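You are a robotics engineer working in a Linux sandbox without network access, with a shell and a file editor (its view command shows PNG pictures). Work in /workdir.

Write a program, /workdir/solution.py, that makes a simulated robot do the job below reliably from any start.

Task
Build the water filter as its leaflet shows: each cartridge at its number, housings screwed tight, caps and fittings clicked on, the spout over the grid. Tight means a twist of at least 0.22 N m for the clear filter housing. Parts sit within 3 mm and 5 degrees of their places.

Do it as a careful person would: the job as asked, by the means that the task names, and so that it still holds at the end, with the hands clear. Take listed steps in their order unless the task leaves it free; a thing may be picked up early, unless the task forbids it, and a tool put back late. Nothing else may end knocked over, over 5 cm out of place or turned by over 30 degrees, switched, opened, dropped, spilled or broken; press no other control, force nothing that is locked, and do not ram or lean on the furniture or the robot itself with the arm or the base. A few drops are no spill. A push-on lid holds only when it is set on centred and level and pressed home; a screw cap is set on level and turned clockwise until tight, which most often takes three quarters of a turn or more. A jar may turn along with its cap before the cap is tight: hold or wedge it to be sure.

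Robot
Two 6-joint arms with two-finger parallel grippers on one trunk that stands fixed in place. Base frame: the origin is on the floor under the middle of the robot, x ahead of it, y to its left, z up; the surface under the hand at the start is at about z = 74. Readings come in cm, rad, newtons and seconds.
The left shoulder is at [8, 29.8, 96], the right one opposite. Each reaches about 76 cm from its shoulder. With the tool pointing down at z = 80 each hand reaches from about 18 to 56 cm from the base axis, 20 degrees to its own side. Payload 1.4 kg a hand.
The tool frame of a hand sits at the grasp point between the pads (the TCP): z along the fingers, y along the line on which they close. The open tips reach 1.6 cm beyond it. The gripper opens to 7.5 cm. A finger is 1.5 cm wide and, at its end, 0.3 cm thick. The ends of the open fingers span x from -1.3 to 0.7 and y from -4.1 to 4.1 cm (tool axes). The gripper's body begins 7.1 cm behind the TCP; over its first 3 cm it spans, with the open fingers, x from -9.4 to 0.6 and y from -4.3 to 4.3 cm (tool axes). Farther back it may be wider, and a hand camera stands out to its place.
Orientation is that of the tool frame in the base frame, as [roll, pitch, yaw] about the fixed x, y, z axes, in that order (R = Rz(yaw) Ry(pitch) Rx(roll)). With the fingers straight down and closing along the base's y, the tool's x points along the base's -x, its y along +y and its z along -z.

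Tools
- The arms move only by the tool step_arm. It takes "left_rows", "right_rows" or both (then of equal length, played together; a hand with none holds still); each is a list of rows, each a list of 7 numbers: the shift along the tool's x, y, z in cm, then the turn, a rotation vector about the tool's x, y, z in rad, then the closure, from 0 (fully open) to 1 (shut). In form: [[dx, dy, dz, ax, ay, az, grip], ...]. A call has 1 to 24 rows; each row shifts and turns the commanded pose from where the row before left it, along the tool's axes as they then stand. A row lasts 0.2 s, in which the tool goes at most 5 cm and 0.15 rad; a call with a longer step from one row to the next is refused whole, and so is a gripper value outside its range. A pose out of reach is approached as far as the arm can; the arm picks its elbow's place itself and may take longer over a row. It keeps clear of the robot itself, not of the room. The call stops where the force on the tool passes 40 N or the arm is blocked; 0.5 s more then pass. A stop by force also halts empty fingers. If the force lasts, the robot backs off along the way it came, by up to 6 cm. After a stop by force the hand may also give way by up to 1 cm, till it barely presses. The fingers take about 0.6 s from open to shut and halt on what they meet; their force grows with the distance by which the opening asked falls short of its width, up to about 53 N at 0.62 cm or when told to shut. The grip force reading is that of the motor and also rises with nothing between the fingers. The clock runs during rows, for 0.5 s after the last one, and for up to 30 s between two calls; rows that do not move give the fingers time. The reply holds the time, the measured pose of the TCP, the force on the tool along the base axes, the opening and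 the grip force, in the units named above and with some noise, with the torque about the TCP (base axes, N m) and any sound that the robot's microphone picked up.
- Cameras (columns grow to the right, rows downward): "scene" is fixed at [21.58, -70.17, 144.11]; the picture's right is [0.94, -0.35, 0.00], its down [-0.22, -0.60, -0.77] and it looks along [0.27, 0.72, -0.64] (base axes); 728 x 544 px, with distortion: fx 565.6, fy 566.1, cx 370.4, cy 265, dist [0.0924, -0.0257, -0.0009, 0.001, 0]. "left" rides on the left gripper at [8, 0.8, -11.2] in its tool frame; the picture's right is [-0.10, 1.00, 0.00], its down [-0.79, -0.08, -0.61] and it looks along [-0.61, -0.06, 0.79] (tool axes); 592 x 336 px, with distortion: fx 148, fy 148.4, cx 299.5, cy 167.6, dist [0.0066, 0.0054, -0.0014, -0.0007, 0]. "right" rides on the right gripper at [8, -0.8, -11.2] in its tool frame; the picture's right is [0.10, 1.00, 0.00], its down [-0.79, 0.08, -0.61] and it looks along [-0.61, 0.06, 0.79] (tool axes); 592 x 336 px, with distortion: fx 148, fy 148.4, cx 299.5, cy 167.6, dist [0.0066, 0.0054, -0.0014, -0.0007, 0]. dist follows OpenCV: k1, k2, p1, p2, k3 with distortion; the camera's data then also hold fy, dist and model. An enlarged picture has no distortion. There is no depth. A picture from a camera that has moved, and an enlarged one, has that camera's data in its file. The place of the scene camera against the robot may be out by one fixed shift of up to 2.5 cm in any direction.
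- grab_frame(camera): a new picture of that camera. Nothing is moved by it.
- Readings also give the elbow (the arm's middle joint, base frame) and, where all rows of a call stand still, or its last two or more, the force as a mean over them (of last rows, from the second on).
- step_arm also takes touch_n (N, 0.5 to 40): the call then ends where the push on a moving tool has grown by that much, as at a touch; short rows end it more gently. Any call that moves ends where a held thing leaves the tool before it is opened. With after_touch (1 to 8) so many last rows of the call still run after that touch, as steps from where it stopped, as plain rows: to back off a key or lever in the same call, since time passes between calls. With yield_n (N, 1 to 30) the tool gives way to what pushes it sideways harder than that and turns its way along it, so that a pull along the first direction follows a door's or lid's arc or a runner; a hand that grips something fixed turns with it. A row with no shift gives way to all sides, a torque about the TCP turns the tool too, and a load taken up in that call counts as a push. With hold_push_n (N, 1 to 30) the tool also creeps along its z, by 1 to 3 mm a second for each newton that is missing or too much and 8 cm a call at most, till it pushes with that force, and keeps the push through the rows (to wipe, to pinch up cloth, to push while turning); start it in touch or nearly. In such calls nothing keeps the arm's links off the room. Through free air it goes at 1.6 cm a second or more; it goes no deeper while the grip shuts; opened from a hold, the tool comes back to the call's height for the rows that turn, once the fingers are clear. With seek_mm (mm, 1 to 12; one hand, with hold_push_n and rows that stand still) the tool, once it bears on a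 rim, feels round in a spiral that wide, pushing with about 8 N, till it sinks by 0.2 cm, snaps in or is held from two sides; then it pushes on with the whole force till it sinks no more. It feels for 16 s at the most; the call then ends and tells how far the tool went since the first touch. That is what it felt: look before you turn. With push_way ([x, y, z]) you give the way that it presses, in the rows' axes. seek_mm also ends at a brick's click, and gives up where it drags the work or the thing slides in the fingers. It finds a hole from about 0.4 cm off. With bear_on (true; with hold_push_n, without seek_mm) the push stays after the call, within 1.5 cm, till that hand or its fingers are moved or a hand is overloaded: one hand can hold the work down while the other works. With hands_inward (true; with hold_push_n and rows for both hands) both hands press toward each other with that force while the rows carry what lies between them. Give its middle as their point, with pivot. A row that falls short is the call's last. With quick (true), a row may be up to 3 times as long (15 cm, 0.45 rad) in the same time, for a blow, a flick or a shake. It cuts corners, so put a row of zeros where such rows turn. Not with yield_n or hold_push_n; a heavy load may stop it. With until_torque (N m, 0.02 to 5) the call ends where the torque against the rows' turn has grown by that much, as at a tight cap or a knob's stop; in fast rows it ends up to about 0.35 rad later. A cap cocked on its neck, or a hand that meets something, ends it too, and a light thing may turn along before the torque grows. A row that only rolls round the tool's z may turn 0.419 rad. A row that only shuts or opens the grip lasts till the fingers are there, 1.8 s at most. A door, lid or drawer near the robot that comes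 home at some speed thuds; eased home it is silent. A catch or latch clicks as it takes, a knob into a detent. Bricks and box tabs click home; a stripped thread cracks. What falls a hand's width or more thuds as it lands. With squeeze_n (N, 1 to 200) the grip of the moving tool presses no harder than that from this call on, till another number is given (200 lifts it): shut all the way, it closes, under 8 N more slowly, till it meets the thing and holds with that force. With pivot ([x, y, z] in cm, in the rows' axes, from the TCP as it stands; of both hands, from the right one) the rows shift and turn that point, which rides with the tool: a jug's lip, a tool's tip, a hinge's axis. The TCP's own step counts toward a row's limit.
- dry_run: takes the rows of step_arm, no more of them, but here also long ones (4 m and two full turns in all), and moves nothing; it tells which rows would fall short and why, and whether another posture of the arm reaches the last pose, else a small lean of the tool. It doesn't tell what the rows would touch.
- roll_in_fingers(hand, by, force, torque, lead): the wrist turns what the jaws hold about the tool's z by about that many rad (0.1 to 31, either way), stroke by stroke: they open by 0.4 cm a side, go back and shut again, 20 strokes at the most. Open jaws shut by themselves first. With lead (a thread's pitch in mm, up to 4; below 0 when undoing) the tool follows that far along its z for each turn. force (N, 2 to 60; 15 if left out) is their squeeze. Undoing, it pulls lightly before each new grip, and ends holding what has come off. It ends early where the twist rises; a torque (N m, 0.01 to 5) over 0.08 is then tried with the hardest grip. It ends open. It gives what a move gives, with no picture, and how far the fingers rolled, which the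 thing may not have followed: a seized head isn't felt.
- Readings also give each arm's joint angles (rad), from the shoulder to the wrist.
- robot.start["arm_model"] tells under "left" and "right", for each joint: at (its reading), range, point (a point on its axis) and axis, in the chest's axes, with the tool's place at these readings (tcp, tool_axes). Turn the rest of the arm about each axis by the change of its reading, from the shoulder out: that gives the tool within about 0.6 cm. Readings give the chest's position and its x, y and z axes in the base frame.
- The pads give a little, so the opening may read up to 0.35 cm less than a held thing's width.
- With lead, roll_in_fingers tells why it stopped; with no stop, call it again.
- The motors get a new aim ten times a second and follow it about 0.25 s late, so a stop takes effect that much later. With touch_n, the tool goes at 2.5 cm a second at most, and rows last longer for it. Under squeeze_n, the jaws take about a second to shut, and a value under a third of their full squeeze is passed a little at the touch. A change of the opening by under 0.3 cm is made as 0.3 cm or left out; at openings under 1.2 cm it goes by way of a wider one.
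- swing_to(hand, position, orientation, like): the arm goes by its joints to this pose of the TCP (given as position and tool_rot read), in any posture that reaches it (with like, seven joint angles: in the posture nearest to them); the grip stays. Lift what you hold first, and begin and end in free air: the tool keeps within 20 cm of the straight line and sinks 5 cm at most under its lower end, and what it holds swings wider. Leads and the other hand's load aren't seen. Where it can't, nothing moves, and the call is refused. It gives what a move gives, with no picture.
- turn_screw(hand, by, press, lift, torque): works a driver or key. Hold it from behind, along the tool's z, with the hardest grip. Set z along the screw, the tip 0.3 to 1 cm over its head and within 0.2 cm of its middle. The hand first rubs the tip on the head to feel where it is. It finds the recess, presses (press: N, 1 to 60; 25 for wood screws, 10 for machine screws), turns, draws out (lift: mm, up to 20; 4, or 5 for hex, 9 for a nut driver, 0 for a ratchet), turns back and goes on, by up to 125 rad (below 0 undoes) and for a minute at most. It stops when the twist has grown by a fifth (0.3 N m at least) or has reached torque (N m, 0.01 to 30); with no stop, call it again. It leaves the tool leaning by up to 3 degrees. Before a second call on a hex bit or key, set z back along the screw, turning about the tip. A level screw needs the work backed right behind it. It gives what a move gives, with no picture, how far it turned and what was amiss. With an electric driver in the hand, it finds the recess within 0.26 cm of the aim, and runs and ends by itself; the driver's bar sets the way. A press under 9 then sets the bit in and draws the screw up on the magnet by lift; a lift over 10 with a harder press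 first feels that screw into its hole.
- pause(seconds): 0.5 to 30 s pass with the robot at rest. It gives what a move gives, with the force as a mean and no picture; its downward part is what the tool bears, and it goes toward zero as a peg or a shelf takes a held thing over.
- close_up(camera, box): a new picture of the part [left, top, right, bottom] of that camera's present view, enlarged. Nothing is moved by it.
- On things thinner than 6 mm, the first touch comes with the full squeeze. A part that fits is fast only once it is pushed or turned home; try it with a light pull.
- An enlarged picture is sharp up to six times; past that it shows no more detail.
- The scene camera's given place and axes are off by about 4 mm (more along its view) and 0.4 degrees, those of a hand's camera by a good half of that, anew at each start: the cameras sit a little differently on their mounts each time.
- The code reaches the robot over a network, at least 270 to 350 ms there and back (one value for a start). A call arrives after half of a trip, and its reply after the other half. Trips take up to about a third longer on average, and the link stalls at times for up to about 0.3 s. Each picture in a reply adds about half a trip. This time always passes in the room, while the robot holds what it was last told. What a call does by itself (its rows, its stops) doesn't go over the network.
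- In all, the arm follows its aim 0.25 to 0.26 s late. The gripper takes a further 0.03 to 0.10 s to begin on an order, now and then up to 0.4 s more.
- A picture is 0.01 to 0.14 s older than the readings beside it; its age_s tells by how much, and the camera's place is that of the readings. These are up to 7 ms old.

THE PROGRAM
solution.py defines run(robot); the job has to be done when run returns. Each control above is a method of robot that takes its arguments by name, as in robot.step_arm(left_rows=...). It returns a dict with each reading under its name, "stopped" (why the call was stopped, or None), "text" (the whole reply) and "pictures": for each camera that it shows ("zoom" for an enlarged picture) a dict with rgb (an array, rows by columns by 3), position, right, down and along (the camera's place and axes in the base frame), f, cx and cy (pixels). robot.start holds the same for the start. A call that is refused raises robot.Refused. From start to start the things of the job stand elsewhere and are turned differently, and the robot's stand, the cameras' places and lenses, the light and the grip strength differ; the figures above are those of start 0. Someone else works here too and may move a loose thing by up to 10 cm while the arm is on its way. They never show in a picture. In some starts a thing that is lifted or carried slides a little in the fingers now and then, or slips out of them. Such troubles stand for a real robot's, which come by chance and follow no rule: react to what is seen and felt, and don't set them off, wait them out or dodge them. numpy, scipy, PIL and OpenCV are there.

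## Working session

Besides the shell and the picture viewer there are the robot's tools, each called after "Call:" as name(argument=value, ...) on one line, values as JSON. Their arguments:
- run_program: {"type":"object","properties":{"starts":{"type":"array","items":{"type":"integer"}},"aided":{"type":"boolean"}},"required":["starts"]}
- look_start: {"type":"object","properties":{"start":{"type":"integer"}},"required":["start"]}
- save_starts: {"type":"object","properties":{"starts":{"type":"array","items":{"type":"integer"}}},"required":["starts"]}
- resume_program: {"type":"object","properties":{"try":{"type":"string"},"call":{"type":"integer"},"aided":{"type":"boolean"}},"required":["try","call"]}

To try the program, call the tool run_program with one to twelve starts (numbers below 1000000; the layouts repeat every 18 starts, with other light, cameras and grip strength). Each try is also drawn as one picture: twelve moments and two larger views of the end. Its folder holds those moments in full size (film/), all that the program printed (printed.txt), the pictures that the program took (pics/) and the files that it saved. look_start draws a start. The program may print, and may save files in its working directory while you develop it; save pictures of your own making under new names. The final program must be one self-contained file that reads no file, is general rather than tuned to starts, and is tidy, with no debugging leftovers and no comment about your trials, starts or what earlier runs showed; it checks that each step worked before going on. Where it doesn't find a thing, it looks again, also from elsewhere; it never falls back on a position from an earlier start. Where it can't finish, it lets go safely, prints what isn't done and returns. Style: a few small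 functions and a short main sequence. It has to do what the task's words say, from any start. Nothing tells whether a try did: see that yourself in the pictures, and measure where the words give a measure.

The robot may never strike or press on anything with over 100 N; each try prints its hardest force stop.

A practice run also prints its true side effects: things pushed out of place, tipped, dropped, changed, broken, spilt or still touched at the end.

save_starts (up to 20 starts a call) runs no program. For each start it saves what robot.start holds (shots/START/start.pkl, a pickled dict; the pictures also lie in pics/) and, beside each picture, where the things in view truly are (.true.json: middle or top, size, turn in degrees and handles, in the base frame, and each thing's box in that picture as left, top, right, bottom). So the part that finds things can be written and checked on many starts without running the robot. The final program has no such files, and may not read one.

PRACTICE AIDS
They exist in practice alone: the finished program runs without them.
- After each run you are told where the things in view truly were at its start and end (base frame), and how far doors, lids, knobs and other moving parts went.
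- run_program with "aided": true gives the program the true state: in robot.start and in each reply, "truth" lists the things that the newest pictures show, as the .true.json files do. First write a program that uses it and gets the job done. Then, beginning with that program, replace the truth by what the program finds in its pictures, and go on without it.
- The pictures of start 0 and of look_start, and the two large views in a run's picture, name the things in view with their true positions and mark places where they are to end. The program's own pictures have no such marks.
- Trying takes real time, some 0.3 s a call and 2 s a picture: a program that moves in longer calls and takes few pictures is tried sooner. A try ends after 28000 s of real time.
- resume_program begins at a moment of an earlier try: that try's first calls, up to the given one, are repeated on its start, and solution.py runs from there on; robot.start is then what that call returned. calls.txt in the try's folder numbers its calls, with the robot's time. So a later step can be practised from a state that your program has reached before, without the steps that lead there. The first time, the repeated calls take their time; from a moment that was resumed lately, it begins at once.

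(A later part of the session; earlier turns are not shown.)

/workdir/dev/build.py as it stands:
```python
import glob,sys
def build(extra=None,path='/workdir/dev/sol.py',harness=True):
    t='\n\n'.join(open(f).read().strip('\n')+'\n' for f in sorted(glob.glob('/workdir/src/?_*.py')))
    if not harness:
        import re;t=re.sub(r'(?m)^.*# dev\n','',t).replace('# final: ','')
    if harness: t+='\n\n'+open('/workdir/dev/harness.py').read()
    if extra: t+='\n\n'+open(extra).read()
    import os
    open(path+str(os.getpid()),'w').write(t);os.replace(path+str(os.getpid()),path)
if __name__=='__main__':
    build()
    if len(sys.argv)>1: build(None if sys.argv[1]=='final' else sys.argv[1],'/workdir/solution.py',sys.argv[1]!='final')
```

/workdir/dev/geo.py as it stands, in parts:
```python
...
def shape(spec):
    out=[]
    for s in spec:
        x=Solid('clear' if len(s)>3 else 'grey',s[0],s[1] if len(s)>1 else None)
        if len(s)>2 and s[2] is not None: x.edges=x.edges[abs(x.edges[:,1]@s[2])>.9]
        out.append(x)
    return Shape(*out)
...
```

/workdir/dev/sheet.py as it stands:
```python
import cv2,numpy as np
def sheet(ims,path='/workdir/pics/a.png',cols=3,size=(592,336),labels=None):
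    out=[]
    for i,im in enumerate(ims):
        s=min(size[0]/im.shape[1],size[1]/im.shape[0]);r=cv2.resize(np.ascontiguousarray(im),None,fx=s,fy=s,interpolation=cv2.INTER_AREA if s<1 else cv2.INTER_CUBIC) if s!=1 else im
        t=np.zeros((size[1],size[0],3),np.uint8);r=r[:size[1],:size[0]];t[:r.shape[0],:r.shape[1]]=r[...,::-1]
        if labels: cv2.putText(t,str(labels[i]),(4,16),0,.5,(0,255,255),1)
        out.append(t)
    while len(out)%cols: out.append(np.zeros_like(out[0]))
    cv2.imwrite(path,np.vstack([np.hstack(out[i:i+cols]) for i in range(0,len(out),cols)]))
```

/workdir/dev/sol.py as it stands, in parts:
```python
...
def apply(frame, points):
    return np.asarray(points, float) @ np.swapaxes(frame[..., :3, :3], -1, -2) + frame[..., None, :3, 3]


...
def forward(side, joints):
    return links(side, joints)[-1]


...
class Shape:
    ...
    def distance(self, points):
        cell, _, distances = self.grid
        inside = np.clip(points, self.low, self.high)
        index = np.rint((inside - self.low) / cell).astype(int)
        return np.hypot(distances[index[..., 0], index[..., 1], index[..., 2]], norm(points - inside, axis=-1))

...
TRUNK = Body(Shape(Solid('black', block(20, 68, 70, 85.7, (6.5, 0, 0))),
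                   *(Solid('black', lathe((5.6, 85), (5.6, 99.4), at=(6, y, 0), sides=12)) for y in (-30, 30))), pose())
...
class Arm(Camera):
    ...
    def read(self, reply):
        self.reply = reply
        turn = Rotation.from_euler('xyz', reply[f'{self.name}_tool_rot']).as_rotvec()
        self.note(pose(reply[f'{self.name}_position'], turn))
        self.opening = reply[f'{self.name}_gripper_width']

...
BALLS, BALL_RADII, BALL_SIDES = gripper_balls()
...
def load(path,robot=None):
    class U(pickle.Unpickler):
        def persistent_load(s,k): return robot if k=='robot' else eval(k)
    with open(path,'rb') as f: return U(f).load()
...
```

Call:
run_program(starts=[0])

```text
start 0: the program ran to its end; ended at 167 s after 456 calls; force stops 0; side effects: none; picture: runs/031_start0/film.png
truly, at the start (base frame, cm): red seal ring middle [57.2, -20.2, 76.0], turned -87.0 degrees; white filter cartridge middle [43.6, 26.3, 79.1], turned 63.0 degrees; red seal ring middle [57.5, -28.6, 76.0], turned -87.0 degrees; black filter cartridge middle [47.0, 35.1, 79.1], turned 24.0 degrees; red seal ring middle [57.9, -37.0, 76.0], turned -87.0 degrees; orange filter cartridge middle [36.3, 21.2, 79.1], turned -160.0 degrees; grey drip dish middle [32.1, 7.4, 74.8], turned -131.0 degrees; steel drip grid middle [32.3, -30.7, 75.1], turned -113.0 degrees; blue end cap middle [32.1, 27.7, 74.7], turned -169.0 degrees; clear filter housing middle [55.0, 21.2, 76.9], turned 89.0 degrees; blue end cap middle [27.1, 19.1, 74.7], turned 35.0 degrees; clear filter housing middle [56.0, 30.4, 79.8], turned -76.0 degrees; blue end cap middle [40.2, 37.8, 74.7], turned -174.0 degrees; clear filter housing middle [56.5, 38.3, 79.8], turned -90.0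 degrees; curved spout middle [49.6, -23.6, 76.1], turned -57.0 degrees; black flow knob middle [35.2, -1.8, 75.2], turned -105.0 degrees
truly, at the end (base frame, cm): red seal ring middle [57.2, -20.2, 76.0], turned -87.0 degrees; white filter cartridge middle [43.6, 26.3, 79.1], turned 63.0 degrees; red seal ring middle [57.5, -28.6, 76.0], turned -87.0 degrees; black filter cartridge middle [47.0, 35.1, 79.1], turned 24.0 degrees; red seal ring middle [57.9, -37.0, 76.0], turned -87.0 degrees; orange filter cartridge middle [36.3, 21.2, 79.1], turned -160.0 degrees; grey drip dish middle [32.1, 7.4, 74.8], turned -131.0 degrees; steel drip grid middle [32.3, -30.7, 75.1], turned -113.0 degrees; blue end cap middle [32.1, 27.7, 74.7], turned -169.0 degrees; clear filter housing middle [55.0, 21.2, 76.9], turned 89.0 degrees; blue end cap middle [27.1, 19.1, 74.7], turned 35.0 degrees; clear filter housing middle [56.0, 30.4, 79.8], turned -76.0 degrees; blue end cap middle [40.2, 37.8, 74.7], turned -174.0 degrees; clear filter housing middle [56.5, 38.3, 79.8], turned -90.0 degrees; curved spout middle [49.6, -23.6, 76.1], turned -57.0 degrees; black flow knob middle [35.2, -1.8, 75.2], turned -105.0 degrees
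```

```bash
cd /workdir/dev; cat > /tmp/t3.py <<'E'
exec(open('/workdir/dev/dv.py').read())
import re
o=load('/workdir/runs/031_start0/probe.pkl');D=[];why={}
for s,Q,t in o:
    m=re.search(r'short: row ([\d, a-z]+?) \(row (\d+): ([^;]+);',t)
    if not m:
        why[t[:30]]=why.get(t[:30],0)+1
        if 'every' in t: D.append((s,Q[-1],0,None))
        continue
    why[m[3]]=why.get(m[3],0)+1;k=int(m[2])
    if 'body' in m[3] and k>3: D.append((s,Q[k-1],1,Q[k-2]))
print(why,len(D))
G=[]
for s,q,hit,qb in D:
    T=forward(s,q);B=apply(T,BALLS);d=TRUNK.shape.distance(B)-BALL_RADII;G.append((hit,d.min(),*BALLS[d.argmin()],*(B[d.argmin()]*(1,s,1)),*(T[:3,3]*(1,s,1))))
G=np.array(G);print('hit',np.percentile(G[G[:,0]==1,1],[0,10,50,75,90,95,100]),'free',np.percentile(G[G[:,0]==0,1],[0,5,10,25,50]))
H=G[G[:,0]==1];print(H[np.argsort(-H[:,1])[:25],1:].round(1))
pickle.dump(D,open('/workdir/dev/trunk.pkl','wb'))
E
python /tmp/t3.py
```

```text
{'every row is in reach': 182, "the arm would meet the robot's body": 252, 'joint 6 at its end (1 is at the shoulder)': 10, 'joint 4 at its end (1 is at the shoulder)': 6} 340
hit [-1.706 -0.549  1.003  2.341  3.143  4.471  9.167] free [-1.706 -0.316  0.258  1.797  3.395]
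[[  9.2  -7.9   3.1  -8.6  17.   46.5  85.7  28.5  46.4  81.9]
 [  8.9  -0.4  -0.1   1.4  14.7  44.5  84.   15.   45.2  85.2]
 [  7.2   0.5  -0.1   1.4  20.5  41.6  81.4  20.8  42.9  82. ]
 [  5.8  -0.4  -0.1   1.4  20.8  39.4  82.5  21.   40.4  83.5]
 [  5.5  -0.9  -3.1  -8.6  17.3  39.1  95.5  17.   43.   87.1]
 [  5.1  -5.6  -3.1  -8.6  16.8  40.9  90.2  24.2  40.9  82.5]
 [  4.9   8.6   0.5 -12.    7.3  43.   86.8  14.3  54.6  80.9]
 [  4.9   8.6  -0.5 -12.   20.7  34.8  95.6  21.2  45.1  85. ]
 [  4.4  -7.9  -3.1  -8.6  12.   41.3  88.7  23.3  41.6  84.4]
 [  4.2  -0.4  -1.   -4.3  19.7  39.2  87.7  17.7  41.5  84.5]
 [  4.1   8.6  -0.5 -12.   20.2  33.9  91.2  16.   46.1  84.1]
 [  3.7   8.6   0.5 -12.   14.5  41.6  86.1  24.   50.3  78.9]
 [  3.7  -4.4   0.  -19.5  20.   40.1 101.3  25.7  31.5  84.2]
 [  3.5  -5.6   3.1  -8.6  20.8  36.6  88.5  14.   44.9  88.5]
 [  3.3   8.6   0.5 -12.   15.7  41.1  86.7  29.7  41.4  82. ]
 [  3.3  -5.6  -3.1  -8.6   9.2  40.7  95.5  15.   43.2  86.9]
 [  3.1   0.1  -0.5  -2.   19.8  34.5  87.4  20.5  33.8  85.6]
 [  3.    0.5  -0.1   1.4  15.7  38.3  84.7  15.9  39.5  85.5]
 [  3.    0.4   0.2   0.7  19.7   1.   86.3  20.1   0.7  87. ]
 [  2.8  -6.2   1.   -4.3  20.1   8.5  87.6  22.9  11.9  81.3]
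 [  2.8  -7.9   3.1  -8.6  14.1  37.3  96.3  13.   45.1  87.1]
 [  2.8   5.    0.  -13.   19.   39.1  87.1  27.5  39.5  76.1]
 [  2.8  -4.4   0.  -19.5  14.6  42.   91.7  23.   48.6  74.8]
 [  2.7   0.5  -0.1   1.4  19.4  21.4  82.9  20.5  21.3  83.9]
 [  2.7  -4.4   0.  -15.5  21.3  32.5  98.9  21.2  36.8  83.3]]
```

```bash
cd /workdir/dev; cat > /tmp/t4.py <<'E'
exec(open('/workdir/dev/dv.py').read())
import re
from scipy.optimize import minimize
o=load('/workdir/runs/031_start0/probe.pkl');D=[]
for s,Q,t in o:
    m=re.search(r'short: row ([\d, a-z]+?) \(row (\d+): ([^;]+); short by ([\d.]+)',t)
    if not m:
        if 'every' in t: D.append((s,Q[-1],0))
    elif 'body' in m[3] and int(m[2])>3: k=int(m[2]);D+=[(s,Q[k-1],1),(s,Q[k-2],0)]
for s,q,t in load('/workdir/runs/019_start17/probe.pkl'):
    if 'every' in t: D.append((s,q,0))
    elif "row 4 (row 4: the arm would meet" in t: D.append((s,q,1))
hit=np.array([d[2] for d in D]);T=np.array([forward(s,q) for s,q,_ in D]);B=apply(T,BALLS+np.outer(BALL_SIDES*3.75,(0,1,0)));B[...,1]=abs(B[...,1])
grp=np.where(BALL_SIDES!=0,0,np.where(BALLS[:,2]>-9,1,np.where(BALLS[:,0]>0,2,3)))
def box(P,lo,hi): q=np.maximum(np.array(lo)-P,P-np.array(hi));return norm(np.maximum(q,0),axis=-1)+np.minimum(q.max(-1),0)
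def dist(p,each=False):
    d=np.minimum.reduce([box(B,(-9,-1,0),p[:3]),box(B,(-9,30-p[4],0),(p[3],30+p[4],p[5]))])-BALL_RADII-np.r_[0,p[6:9]][grp]
    return d if each else d.min(1)
def loss(p): v=np.maximum(dist(p)*(2*hit-1),0);return np.log1p(v**2).sum()+.02*(p[6:9]**2).sum()
best=None
for y in(34,40,48):
    r=minimize(loss,np.array([16.5,y,85.7,11,6,99,0,0,0.]),method='Powell',options=dict(maxfev=2500,xtol=.05));d=dist(r.x)
    print(r.fun,r.x.round(1),'hit',np.percentile(d[hit==1],[50,90,97,99,100]),'free',np.percentile(d[hit==0],[0,1,3,10]))
    if best is None or r.fun<best.fun: best=r
d=dist(best.x,True);k=d.argmin(1);m=d.min(1)
for i in np.argsort(-m*(2*hit-1))[:14]: print(hit[i],m[i].round(1),BALLS[k[i]].round(1),B[i,k[i]].round(1),T[i,:3,3].round(1),D[i][1].round(2))
E
python /tmp/t4.py
```

```text
6.083078129088561 [ 16.5  43.8  85.6   8.7   5.4 103.2  -0.2  -1.   -2. ] hit [-0.433  0.087  0.242  0.494  1.557] free [-1.061 -0.324 -0.116  0.124]
6.083061707577087 [ 16.5  43.8  85.6   8.7   5.4 103.2  -0.2  -1.   -2. ] hit [-0.433  0.087  0.24   0.494  1.558] free [-1.06  -0.324 -0.118  0.123]
6.180578078594112 [ 16.5  43.6  85.6   8.9   5.4 103.3   0.   -1.   -2.2] hit [-0.421  0.085  0.24   0.498  1.527] free [-1.09  -0.32  -0.125  0.11 ]
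1 1.6 [-0.6 -1.2 -5.6] [19.4 24.  84.7] [ 21.9 -18.   81. ] [ 0.5  -0.34  2.89  0.13 -0.    0.72]
0 -1.1 [0.5 0.1 1.4] [15.5 25.2 76.8] [19.5 24.3 76. ] [-0.21  0.53  2.35  0.8  -0.09 -1.46]
0 -0.8 [  8.6   0.5 -12. ] [16.6 41.7 86.3] [ 27.5 -39.5  76.6] [-0.07  0.19  2.87 -0.37  0.29 -0.92]
1 0.7 [  8.6   0.5 -12. ] [ 5.8 16.6 87.7] [20.4 18.2 89.6] [1.53 0.85 1.16 0.95 1.07 1.22]
0 -0.6 [-6.2  1.  -4.3] [16.7  3.9 86.2] [23.9 -2.3 81.1] [ 1.1   0.47  1.95  0.81 -0.06 -1.62]
1 0.6 [  8.6   0.5 -12. ] [16.3  0.3 87.6] [26.7 -6.7 79.3] [-0.81  0.6   2.41 -0.69  0.4  -1.39]
1 0.5 [  8.6   0.5 -12. ] [18.4  3.9 86. ] [27.9 14.  80.9] [-0.84  0.23  2.33  0.61 -0.59 -1.75]
0 -0.5 [-6.2 -1.  -4.3] [16.2 39.2 86.4] [ 24.2 -40.9  83. ] [-0.86 -0.12  2.62  0.61 -0.16  1.89]
0 -0.4 [  8.6   0.5 -12. ] [14.5 41.6 86.6] [ 24.  -50.3  79.4] [-0.45  0.22  2.67 -0.19  0.56 -0.44]
0 -0.4 [-6.2  1.  -4.3] [16.5  0.4 86.4] [24.2 -3.1 83.5] [ 1.17  0.57  1.75  1.    0.17 -0.95]
0 -0.4 [-6.2  1.  -4.3] [16.4 12.4 86.5] [ 23.4 -14.5  81.4] [ 0.99  0.5   2.05  1.05  0.1  -1.47]
1 0.3 [-7.8 -1.2 -5.6] [18.3 30.1 85.6] [18.4 20.8 91.2] [ 0.45  0.32  2.53  1.33  0.67 -1.31]
0 -0.3 [-7.8  1.2 -5.6] [16.5  9.4 86.7] [26.1 -8.1 82. ] [ 1.07  0.33  2.17  0.72  0.17 -1.73]
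0 -0.3 [  8.6  -0.5 -12. ] [16.3 14.6 86.7] [20.9 25.5 78. ] [-0.44  0.39  2.39  0.76 -0.37 -1.16]
```

```bash
cd /workdir; ls; wc -l src/*.py; ls runs | tail -20
```

```text
dev
pics
runs
shots
solution.py
src
start0
  141 src/a_geometry.py
  145 src/b_shapes.py
  123 src/c_parts.py
  145 src/d_vision.py
  250 src/e_arm.py
  106 src/f_finding.py
  105 src/g_calibration.py
  189 src/h_planning.py
   57 src/i_job.py
  190 src/j_bench.py
  186 src/k_handling.py
   74 src/l_main.py
 1711 total
023_start17
024_start17
025_start17
026_start0
026_start17
026_start2
026_start5
027_start0
027_start17
027_start2
027_start5
028_start0
029_start0
030_start1
030_start15
030_start3
030_start4
030_start6
030_start9
031_start0
```

```bash
cd /workdir/src; cat a_geometry.py b_shapes.py c_parts.py
```

```text
"""Builds the water filter of the leaflet with two arms. Lengths are in cm, poses are 4 x 4 matrices."""
from contextlib import suppress
from copy import copy
from functools import cache, cached_property
from itertools import islice

import cv2
import numpy as np
from numpy.linalg import inv, norm
from scipy import ndimage
from scipy.optimize import least_squares
from scipy.spatial import ConvexHull
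from scipy.spatial.transform import Rotation

cv2.setNumThreads(1)
RANDOM = np.random.default_rng(0)
PI = np.pi
UP = np.array([0., 0., 1.])
TABLE = 74.0


class Setback(Exception):
    """A step did not work; it may be tried again."""


# ---------------------------------------------------------------- poses

def pose(shift=(0, 0, 0), turn=(0, 0, 0)):
    """The pose, or array of poses, with this shift and rotation vector."""
    shift, turn = np.broadcast_arrays(np.asarray(shift, float), np.asarray(turn, float))
    out = np.zeros(shift.shape[:-1] + (4, 4))
    out[..., :3, :3] = Rotation.from_rotvec(turn.reshape(-1, 3).copy()).as_matrix().reshape(shift.shape + (3,))
    out[..., :3, 3] = shift
    out[..., 3, 3] = 1
    return out


def spin(axis, angle):
    return pose(turn=np.multiply.outer(angle, np.eye(3)['xyz'.index(axis)]))


def exp(twist):
    return pose(twist[..., :3], twist[..., 3:])


def log(frame):
    turn = Rotation.from_matrix(frame[..., :3, :3].reshape(-1, 3, 3)).as_rotvec()
    return np.concatenate([frame[..., :3, 3], turn.reshape(frame.shape[:-2] + (3,))], -1)


def apply(frame, points):
    return np.asarray(points, float) @ np.swapaxes(frame[..., :3, :3], -1, -2) + frame[..., None, :3, 3]


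def unit(vectors):
    return vectors / (norm(vectors, axis=-1, keepdims=True) + 1e-12)


def circle(count):
    return np.arange(count) * 2 * PI / count


def raised(frames, height):
    return pose(np.multiply.outer(height, UP)) @ frames


def level(frame, height):
    """The frame set upright at this height."""
    return pose((*frame[:2, 3], height), (0, 0, np.arctan2(frame[1, 0], frame[0, 0])))


def doubt(frame, shift, turn):
    """Columns: the small motions of these sizes along and about the axes of frame, as twists."""
    axes, origin = frame[:3, :3], frame[:3, 3]
    twists = np.block([[axes, np.cross(origin, axes.T).T], [np.zeros((3, 3)), axes]])
    return twists * np.r_[np.broadcast_to(shift, 3), np.broadcast_to(turn, 3)]


def climb(score, frames, spread, rounds=6, brood=60):
    """Improves each frame by ever smaller random motions; gives frames and scores, best first."""
    for level in range(rounds):
        twists = RANDOM.normal(size=(len(frames), brood, spread.shape[-1])) @ np.swapaxes(spread, -1, -2)
        twists[:, 0] = 0
        trials = frames[:, None] @ exp(twists * .7 ** level)
        scores = score(trials.reshape(-1, 4, 4)).reshape(len(frames), brood)
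        frames = trials[np.arange(len(frames)), scores.argmax(1)]
    order = np.argsort(-scores.max(1))
    return frames[order], scores.max(1)[order]


# ---------------------------------------------------------------- kinematics

LOW = np.array([-2.58, -1.536, .30, -1.536, -1.536, -2.059])
HIGH = np.array([2.58, 2.059, 3.054, 1.536, 1.536, 2.059])


def links(side, joints):
    """Frames of the six links and of the tool; side is 1 for the left arm, -1 for the right."""
    q = np.moveaxis(np.asarray(joints, float), -1, 0)
    chain = [((6, 30 * side, 96), 'z', q[0]), ((2, 0, 0), 'y', q[1]), ((0, 0, 26.4), 'y', q[2] - PI / 2),
             ((24.5, 0, 6), 'y', q[3]), ((7.4, 0, 0), 'z', -q[4]), ((0, 0, 0), 'x', q[5]),
             ((16.63, 0, -4.4), 'y', PI / 2)]
    frames = [np.eye(4)]
    for shift, axis, angle in chain:
        frames.append(frames[-1] @ pose(shift, np.multiply.outer(angle, np.eye(3)['xyz'.index(axis)])))
    return frames[1:]


def forward(side, joints):
    return links(side, joints)[-1]


def inverse(side, tool):
    """The joint angles for these tool poses; out of reach they lie beyond the joints' ranges."""
    x, y, z, place = (tool[..., :3, i] for i in range(4))
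    wrist = place - 16.63 * z - 4.4 * x - (6, 30 * side, 96)
    yaw = np.arctan2(wrist[..., 1], wrist[..., 0])
    cos, sin = np.cos(yaw), np.sin(yaw)
    across = [v[..., 1] * cos - v[..., 0] * sin for v in (x, y, z)]
    pitch = np.arctan2(-z[..., 2], z[..., 0] * cos + z[..., 1] * sin)
    out = np.hypot(wrist[..., 0], wrist[..., 1]) - 2 - 7.4 * np.cos(pitch)
    up = wrist[..., 2] + 7.4 * np.sin(pitch)
    upper, fore = 26.4, np.hypot(24.5, 6)
    bend = np.arccos(np.clip((out ** 2 + up ** 2 - upper ** 2 - fore ** 2) / (2 * upper * fore), -1, 1))
    shoulder = np.arctan2(out, up) - np.arctan2(fore * np.sin(bend), upper + fore * np.cos(bend))
    elbow = bend + np.arctan2(6, 24.5)
    return np.stack([yaw, shoulder, elbow, pitch - shoulder - elbow + PI / 2,
                     -np.arcsin(np.clip(across[2], -1, 1)), np.arctan2(across[0], across[1])], -1)


def sag(side, joints):
    """How far the joints give under the arm's weight."""
    frames = links(side, joints)
    masses = [(1, (0, 0, 13), 1.2), (2, (12, 0, 4), .9), (3, (4, 0, 0), .4), (5, (6, 0, 0), 1.)]
    give = np.zeros(6)
    for joint, axis, softness in ((1, (0, 1, 0), .0007), (2, (0, 1, 0), .0031), (3, (0, 1, 0), .0052),
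                                  (4, (0, 0, -1), .017)):
        moment = sum(mass * (apply(frames[link], [at])[0] - frames[joint][:3, 3])
                     for link, at, mass in masses if link >= joint)
        give[joint] = softness * np.cross(moment, -.098 * UP) @ frames[joint][:3, :3] @ axis
    return give
# ---------------------------------------------------------------- shapes

def hull(points):
    """The face planes of a convex hull, and samples of its edges: point, direction and both normals."""
    body = ConvexHull(points)
    planes, samples = body.equations, []
    for face, neighbours in enumerate(body.neighbors):
        for corner, other in enumerate(neighbours):
            if face < other and planes[face, :3] @ planes[other, :3] < 1 - 1e-6:
                a, b = points[np.delete(body.simplices[face], corner)]
                count = max(1, round(norm(b - a) / .25))
                samples += [(a + (b - a) * t, unit(b - a), planes[face, :3], planes[other, :3])
                            for t in (np.arange(count) + .5) / count]
    return np.unique(planes.round(5), axis=0), np.array(samples)


def scatter(points, count, gap):
    """Up to count of the points, evenly spread and at least gap apart."""
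    chosen, far = [0], norm(points - points[0], axis=1)
    while len(chosen) < count and far.max() > gap:
        chosen.append(far.argmax())
        far = np.minimum(far, norm(points - points[chosen[-1]], axis=1))
    return points[chosen]


class Solid:
    """A convex piece of a shape, maybe with a convex hollow. With along, only edges that run that way show."""

    def __init__(self, colour, points, hollow=None, along=None):
        self.colour, self.points = colour, points
        self.planes, self.edges = hull(points)
        self.hollow = np.array([[0, 0, 1, 1e3]])
        if hollow is not None:
            walls, rims = hull(hollow)
            self.hollow = walls[norm(walls[:, None] - self.planes, axis=2).min(1) > 1e-3]
            rims = rims[(rims[:, 2] * rims[:, 3]).sum(1) < .85]
            rims[:, 3] = -rims[:, 2]
            self.edges = np.vstack([self.edges, rims])
        if along is not None:
            self.edges = self.edges[abs(self.edges[:, 1] @ unit(np.asarray(along))) > .3]

    def moved(self, frame):
        solid = copy(self)
        solid.points, solid.edges = apply(frame, self.points), self.edges @ frame[:3, :3].T
        solid.edges[:, 0] += frame[:3, 3]
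        solid.planes, solid.hollow = self.planes @ inv(frame), self.hollow @ inv(frame)
        return solid

    def holds(self, points, margin):
        depth = [(points @ planes[:, :3].T + planes[:, 3]).max(-1) for planes in (self.planes, self.hollow)]
        return (depth[0] < margin) & (depth[1] > -margin)


def lathe(*profile, at=(0, 0, 0), sides=36):
    """Points of the body of revolution with this profile of (radius, height)."""
    return np.array([(r * np.cos(a), r * np.sin(a), z) for r, z in profile for a in circle(sides)]) + at


def block(length, width, bottom, top, at=(0, 0, 0)):
    return np.array([(i * length / 2, j * width / 2, z) for i in (-1, 1) for j in (-1, 1) for z in (bottom, top)]) + at


def bent_tube(colour, centre, bend, radius, angles):
    """Solids of a tube that runs round the z axis of the frame centre."""
    section = apply(pose((bend, 0, 0), (PI / 2, 0, 0)), lathe((radius, 0), sides=12))
    cuts = apply(centre @ spin('z', angles), section)
    solids = [Solid(colour, np.vstack(pair)) for pair in zip(cuts, cuts[1:])]
    for solid, a, b in zip(solids, cuts, cuts[1:]):
        solid.edges = solid.edges[abs(solid.edges[:, 1] @ unit(b.mean(0) - a.mean(0))) > .9]
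    return solids


class Shape:
    """A rigid body made of solids: what it hides, its outline from a viewpoint and how far points are from it."""

    def __init__(self, *solids):
        self.solids = solids
        self.edges = np.vstack([solid.edges for solid in solids])
        self.points = np.vstack([solid.points for solid in solids])
        self.low, self.high = self.points.min(0), self.points.max(0)
        self.middle = (self.low + self.high) / 2
        self.radius = norm(self.points - self.middle, axis=1).max()
        groups = [planes for s in solids if s.colour != 'clear' for planes in (s.planes, s.hollow)]
        self.planes = np.vstack(groups).astype(np.float32)
        self.firsts = np.cumsum([0] + [len(planes) for planes in groups[:-1]])

    def hides(self, points, eye, margin):
        rays = eye - points
        reach = np.clip(((self.middle - points) * rays).sum(1) / (rays ** 2).sum(1), 0, 1)
        hidden = norm(points + reach[:, None] * rays - self.middle, axis=1) < self.radius + max(margin, 0)
        if hidden.any():
            grown = np.repeat(np.resize([margin, -margin], len(self.firsts)), np.diff([*self.firsts, len(self.planes)]))
            slope = self.planes[:, :3] @ rays[hidden].T.astype(np.float32) + np.float32(1e-9)
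            cross = ((grown - self.planes[:, 3])[:, None] - self.planes[:, :3] @ points[hidden].T).astype(np.float32)
            cross /= np.where(slope == 0, 1, slope)
            enter = np.maximum(np.maximum.reduceat(np.where(slope < 0, cross, 0), self.firsts), 0)
            leave = np.minimum(np.minimum.reduceat(np.where(slope > 0, cross, 1), self.firsts), 1)
            through_hollow = (enter[1::2] <= enter[::2]) & (leave[1::2] >= leave[::2])
            hidden[hidden] = ((enter[::2] < leave[::2]) & ~through_hollow).any(0)
        return hidden

    def outline(self, eye):
        """Points and directions of the edges that show from a viewpoint where nothing hides them."""
        points, ways, one, two = self.edges.transpose(1, 0, 2)
        facing = ((eye - points) * one).sum(1), ((eye - points) * two).sum(1)
        shows = (facing[0] * facing[1] < 0) | (((one * two).sum(1) < .6) & (facing[0] > 0))
        return points[shows], ways[shows]

    @cached_property
    def grid(self):
        """Cell size, and for each cell the number of its solid (0 for none) and the distance to the shape."""
        cell = max(.1, (self.high - self.low).prod() ** (1 / 3) / 90)
        owner = np.zeros(np.rint((self.high - self.low) / cell).astype(int) + 1, np.uint8)
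        for number, solid in enumerate(self.solids, 1):
            first, last = (np.rint((f(solid.points, 0) - self.low) / cell).astype(int) for f in (np.min, np.max))
            for layer in range(first[2], last[2] + 1):
                index = np.mgrid[first[0]:last[0] + 1, first[1]:last[1] + 1, layer:layer + 1].reshape(3, -1).T
                owner[tuple(index[solid.holds(self.low + index * cell, cell / 2)].T)] = number
        return cell, owner, (ndimage.distance_transform_edt(owner == 0) * cell).astype(np.float32)

    def distance(self, points):
        cell, _, distances = self.grid
        inside = np.clip(points, self.low, self.high)
        index = np.rint((inside - self.low) / cell).astype(int)
        return np.hypot(distances[index[..., 0], index[..., 1], index[..., 2]], norm(points - inside, axis=-1))

    @cached_property
    def skin(self):
        """Points spread evenly over the shape's edges."""
        return scatter(self.edges[:, 0], 90, .5)


class Body:
    """A shape at a pose."""

    def __init__(self, shape, frame):
        self.shape, self.frame = shape, frame

    @property
    def middle(self):
        return apply(self.frame, [self.shape.middle])[0]

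    def hides(self, points, eye, margin):
        local = apply(inv(self.frame), np.vstack([eye, points]))
        return self.shape.hides(local[1:], local[0], margin)
# ---------------------------------------------------------------- the things of the job

COLOURS = {  # tints and how much they vary
    'red': [(1.05, -.08, -.5), (.25, .13, .5)], 'orange': [(.7, -.38, -.3), (.15, .12, .4)],
    'blue': [(-.33, .53, -.35), (.2, .16, .5)], 'wood': [(.43, -.19, -.28), (.09, .07, .3)],
    'white': [(.155, .045, .25), (.06, .055, .33)], 'steel': [(.145, .08, .15), (.07, .06, .6)],
    'grey': [(.12, .115, -.35), (.06, .055, .3)], 'black': [(.13, .09, -1.1), (.1, .08, .45)]}
BASE_HEIGHT = 3.3
NECKS = [(4.2, 8.8, 0), (4.2, 0, 0), (4.2, -8.8, 0)]
SPOUT_STUB, KNOB_STUB, ELBOW_STUB = (-4.4, 10.2, 0), (-4.4, -5.2, 0), (-4.4, -10.4, 0)
NECK_HEIGHT = 1.52
DISH_FRAME = (-4.4, 3, 0)
FINGER_SECTIONS = np.array([(1.45, -.52, .25), (.25, -1.35, .49), (-1.35, -2.87, .83), (-3.15, -4.94, 1.56),
                            (-5.2, -8.97, 2.42), (-6.6, -9.1, 2.3)])  # height, back edge and thickness
FINGERTIP = [(-.52, 0, 1.5), (.63, 0, 1.5)]


def base_shape():
    corner = lathe((.47, -BASE_HEIGHT), (.47, -.47), (.41, -.24), (.24, -.06), (0, 0), sides=12)
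    solids = [Solid('white', np.vstack([corner + (.1 + x, y, 0) for x in (-8.13, 8.13) for y in (-12.53, 12.53)])),
              Solid('white', block(6.2, 9.2, 0, .38, DISH_FRAME), block(5.7, 8.7, 0, .38, DISH_FRAME))]
    solids[0].edges = solids[0].edges[solids[0].edges[:, 0, 2] > .6 - BASE_HEIGHT]
    for at in NECKS:
        solids += [Solid('grey', *(lathe((radius, 0), (radius, NECK_HEIGHT), at=at) for radius in (2.38, 2.02))),
                   Solid('grey', lathe((.6, 0), (.6, 2.5), (.4, 3), at=at, sides=24))]
    for at in (SPOUT_STUB, KNOB_STUB, ELBOW_STUB):
        solids.append(Solid('grey', lathe((.58, 0), (.58, 1.08), (.44, 1.38), at=at, sides=24)))
    return Shape(*solids)


def over_base(base, points):
    return (abs(apply(inv(base), points)[..., :2]) < (8.6, 13)).all(-1)


def finger_solids(side, opening=0.):
    cuts = [[(x, side * (opening / 2 + y), z) for x in (back, .63) for y in (0, thick)]
            for z, back, thick in FINGER_SECTIONS]
    return [Solid('black', np.vstack(pair), along=UP) for pair in zip(cuts, cuts[1:])]


BASE = base_shape()
FINGERS = {side: Shape(*finger_solids(side)) for side in (-1, 1)}
OPEN_JAWS = Shape(*finger_solids(-1, 7.5)[:4], *finger_solids(1, 7.5)[:4])
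PALM = Shape(Solid('black', block(9.6, 9.6, -9.6, -5.6, (-4.1, 0, 0))))
TRUNK = Body(Shape(Solid('black', block(20, 68, 70, 85.7, (6.5, 0, 0))),
                   *(Solid('black', lathe((5.6, 85), (5.6, 99.4), at=(6, y, 0), sides=12)) for y in (-30, 30))), pose())
LIMBS = {1: Shape(Solid('white', block(9, 9, -5, 31))), 2: Shape(Solid('white', block(34, 9, -4, 10, (12, 0, 0)))),
         3: Shape(Solid('black', block(14, 8, -4, 8, (4, 0, 0)))),
         6: Shape(Solid('black', block(7, 7, -17, -9, (-4.4, 0, 0))), Solid('black', block(12, 4, -14.5, -10.5, (5, 0, 0))))}


class Kind(Shape):
    """A kind of loose thing; its frame is at the middle of its foot, with z up as it is built in.

    rests: how it may lie on the table; wobble: how far it may lean from that; fold: the turns about z that leave it
    the same; under: the colours of what lies on it.
    """

    def __init__(self, name, solids, rests=(pose(),), wobble=.01, fold=24, under=()):
        super().__init__(*solids)
        self.name, self.colours, self.rests, self.wobble = name, [solids[0].colour, *under], np.array(rests), wobble
        self.twins = spin('z', circle(fold))

    @cached_property
    def probes(self):
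        """Points in the solids of the thing's own colour, and points a little outside its shape."""
        points = RANDOM.uniform(self.low - 1.3, self.high + 1.3, (9000, 3))
        inside = np.any([solid.holds(points, .02) for solid in self.solids if solid.colour in self.colours], 0)
        return scatter(points[inside], 60, 0), scatter(points[abs(self.distance(points) - 1) < .3], 60, 0)

    def likeness(self, tints):
        return np.max([np.exp(-(((tints - middle) / spread) ** 2).sum(-1) / 2)
                       for middle, spread in np.float32([COLOURS[colour] for colour in self.colours])], 0)

    def resembles(self, colour):
        return colour in COLOURS and self.likeness(COLOURS[colour][0]) > .1

    def apart(self, one, others):
        """How far poses of the thing are from one pose."""
        marks = [(0, 0, 0), (0, 0, self.high[2] + self.high[0]), (0, self.low[1] * (len(self.twins) < 3), 0)]
        return norm(apply(one @ self.twins[:2], marks) - apply(others, marks)[..., None, :, :], axis=-1).max(-1).min(-1)


def lying(height, middle, roll=0., slope=0.):
    """The pose of a thing on its side, with this point of its axis at this height."""
    return pose((0, 0, height)) @ spin('y', PI / 2 + slope) @ pose((0, 0, -middle), (0, 0, roll))


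def cartridge(colour):
    return Kind(f'{colour} cartridge', [Solid(colour, lathe((1.9, 0), (1.9, 9.38), (1.7, 9.6))),
                                        Solid('grey', lathe((.67, 9.6), (.67, 10.08), (.55, 10.3), sides=24))],
                [pose(), lying(1.9, 4.7)])


RING = Kind('ring', [Solid('red', lathe((2.95, .1), (2.95, .39)), lathe((2.44, .1), (2.44, .39))),
                     Solid('red', lathe((2.95, .39), (2.85, .5)), lathe((2.44, .39), (2.54, .5)))],
            [pose((0, 0, z)) for z in (0, 1.8)], .12)
CARTRIDGES = [cartridge(colour) for colour in ('white', 'black', 'orange')]
CAP = Kind('cap', [Solid('blue', lathe((1.5, 0), (1.5, 1.17), (1.3, 1.38)))], [pose(), lying(1.5, .69)])
KNOB = Kind('knob', [Solid('black', lathe((1.5, 0), (1.5, 2.05), (1.2, 2.4)))], [pose(), lying(1.5, 1.2)])
HOUSING = Kind('housing', [Solid('blue', lathe((2.88, 0), (2.88, 1.73)), lathe((2.47, 0), (2.47, 1.73))),
                           Solid('blue', lathe((2.88, 9.05), (2.88, 10.6)), lathe((2.6, 9.05), (2.6, 10.6))),
                           Solid('clear', lathe((2.8, .1), (2.8, 11), (2.04, 11.6)))], [pose(), lying(2.88, 5.8)])
DISH = Kind('dish', [Solid('grey', block(5.55, 8.5, 0, 1.58), block(5.11, 8.06, .24, 1.58))], fold=2)
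GRID = Kind('grid', [*[Solid('steel', block(.26, 7.7, 0, 2.3, (x, 0, 0))) for x in (-2.22, 2.22)],
                     *[Solid('steel', block(4.7, .7, 2.15, 2.3, (0, 1.167 * y, 0))) for y in range(-3, 4)]], fold=2)
ELBOW = Kind('elbow', [Solid('grey', lathe((1.1, 0), (1.1, 2.66), (.79, 3.05)), lathe((.62, 0), (.62, 1.4))),
                       Solid('grey', apply(pose((0, 0, 2.12), (PI / 2, 0, 0)),
                                           lathe((.67, .8), (.67, 2.04), (.57, 2.34), sides=24)))],
             [pose(), lying(1.1, 1.5, .23), lying(1.1, 1.5, PI - .23)], .04, 1)
SPOUT = Kind('spout', [Solid('steel', lathe((1.63, 0), (1.63, 2.55), (.65, 3.3)), lathe((.62, 0), (.62, 1.4))),
                       Solid('steel', lathe((.48, 3.3), (.48, 9.05), sides=18), along=UP),
                       *bent_tube('steel', pose((0, -3.53, 9.05), (0, PI / 2, 0)), 3.53, .48,
                                  np.linspace(PI / 2, 3 * PI / 2, 9))],
             [pose((0, 0, 1.2)), *[lying(z, 6, roll) for z in (1.3, 2.2) for roll in (0, PI)]], .12, 1)
RING_RACK = Kind('ring rack', [Solid('wood', block(7.7, 23.8, 0, 1)), Solid('wood', block(2, 23.8, 1, 1.77))],
                 fold=2, under=['red'])
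SPOUT_RACK = Kind('spout rack', [Solid('wood', block(6, 11.6, 0, 1.2)),
                                 Solid('wood', lathe((.55, 1.2), (.55, 2.6), at=(0, 2.1, 0), sides=12))], fold=1)
LEAFLET = Kind('leaflet', [Solid('white', apply(spin('y', .41), block(.3, 43, 0, 30)))], fold=1)
LEAFLET.probes = [apply(spin('y', .41), points) for points in (
    [(0, y, z) for y in np.linspace(-21, 21, 15) for z in (.5, 3, 6, 10)],
    [(0, y, z) for y in (-23, 23) for z in range(1, 11)] + [(-1.5, y, -.6) for y in range(-20, 21, 2)])]
```

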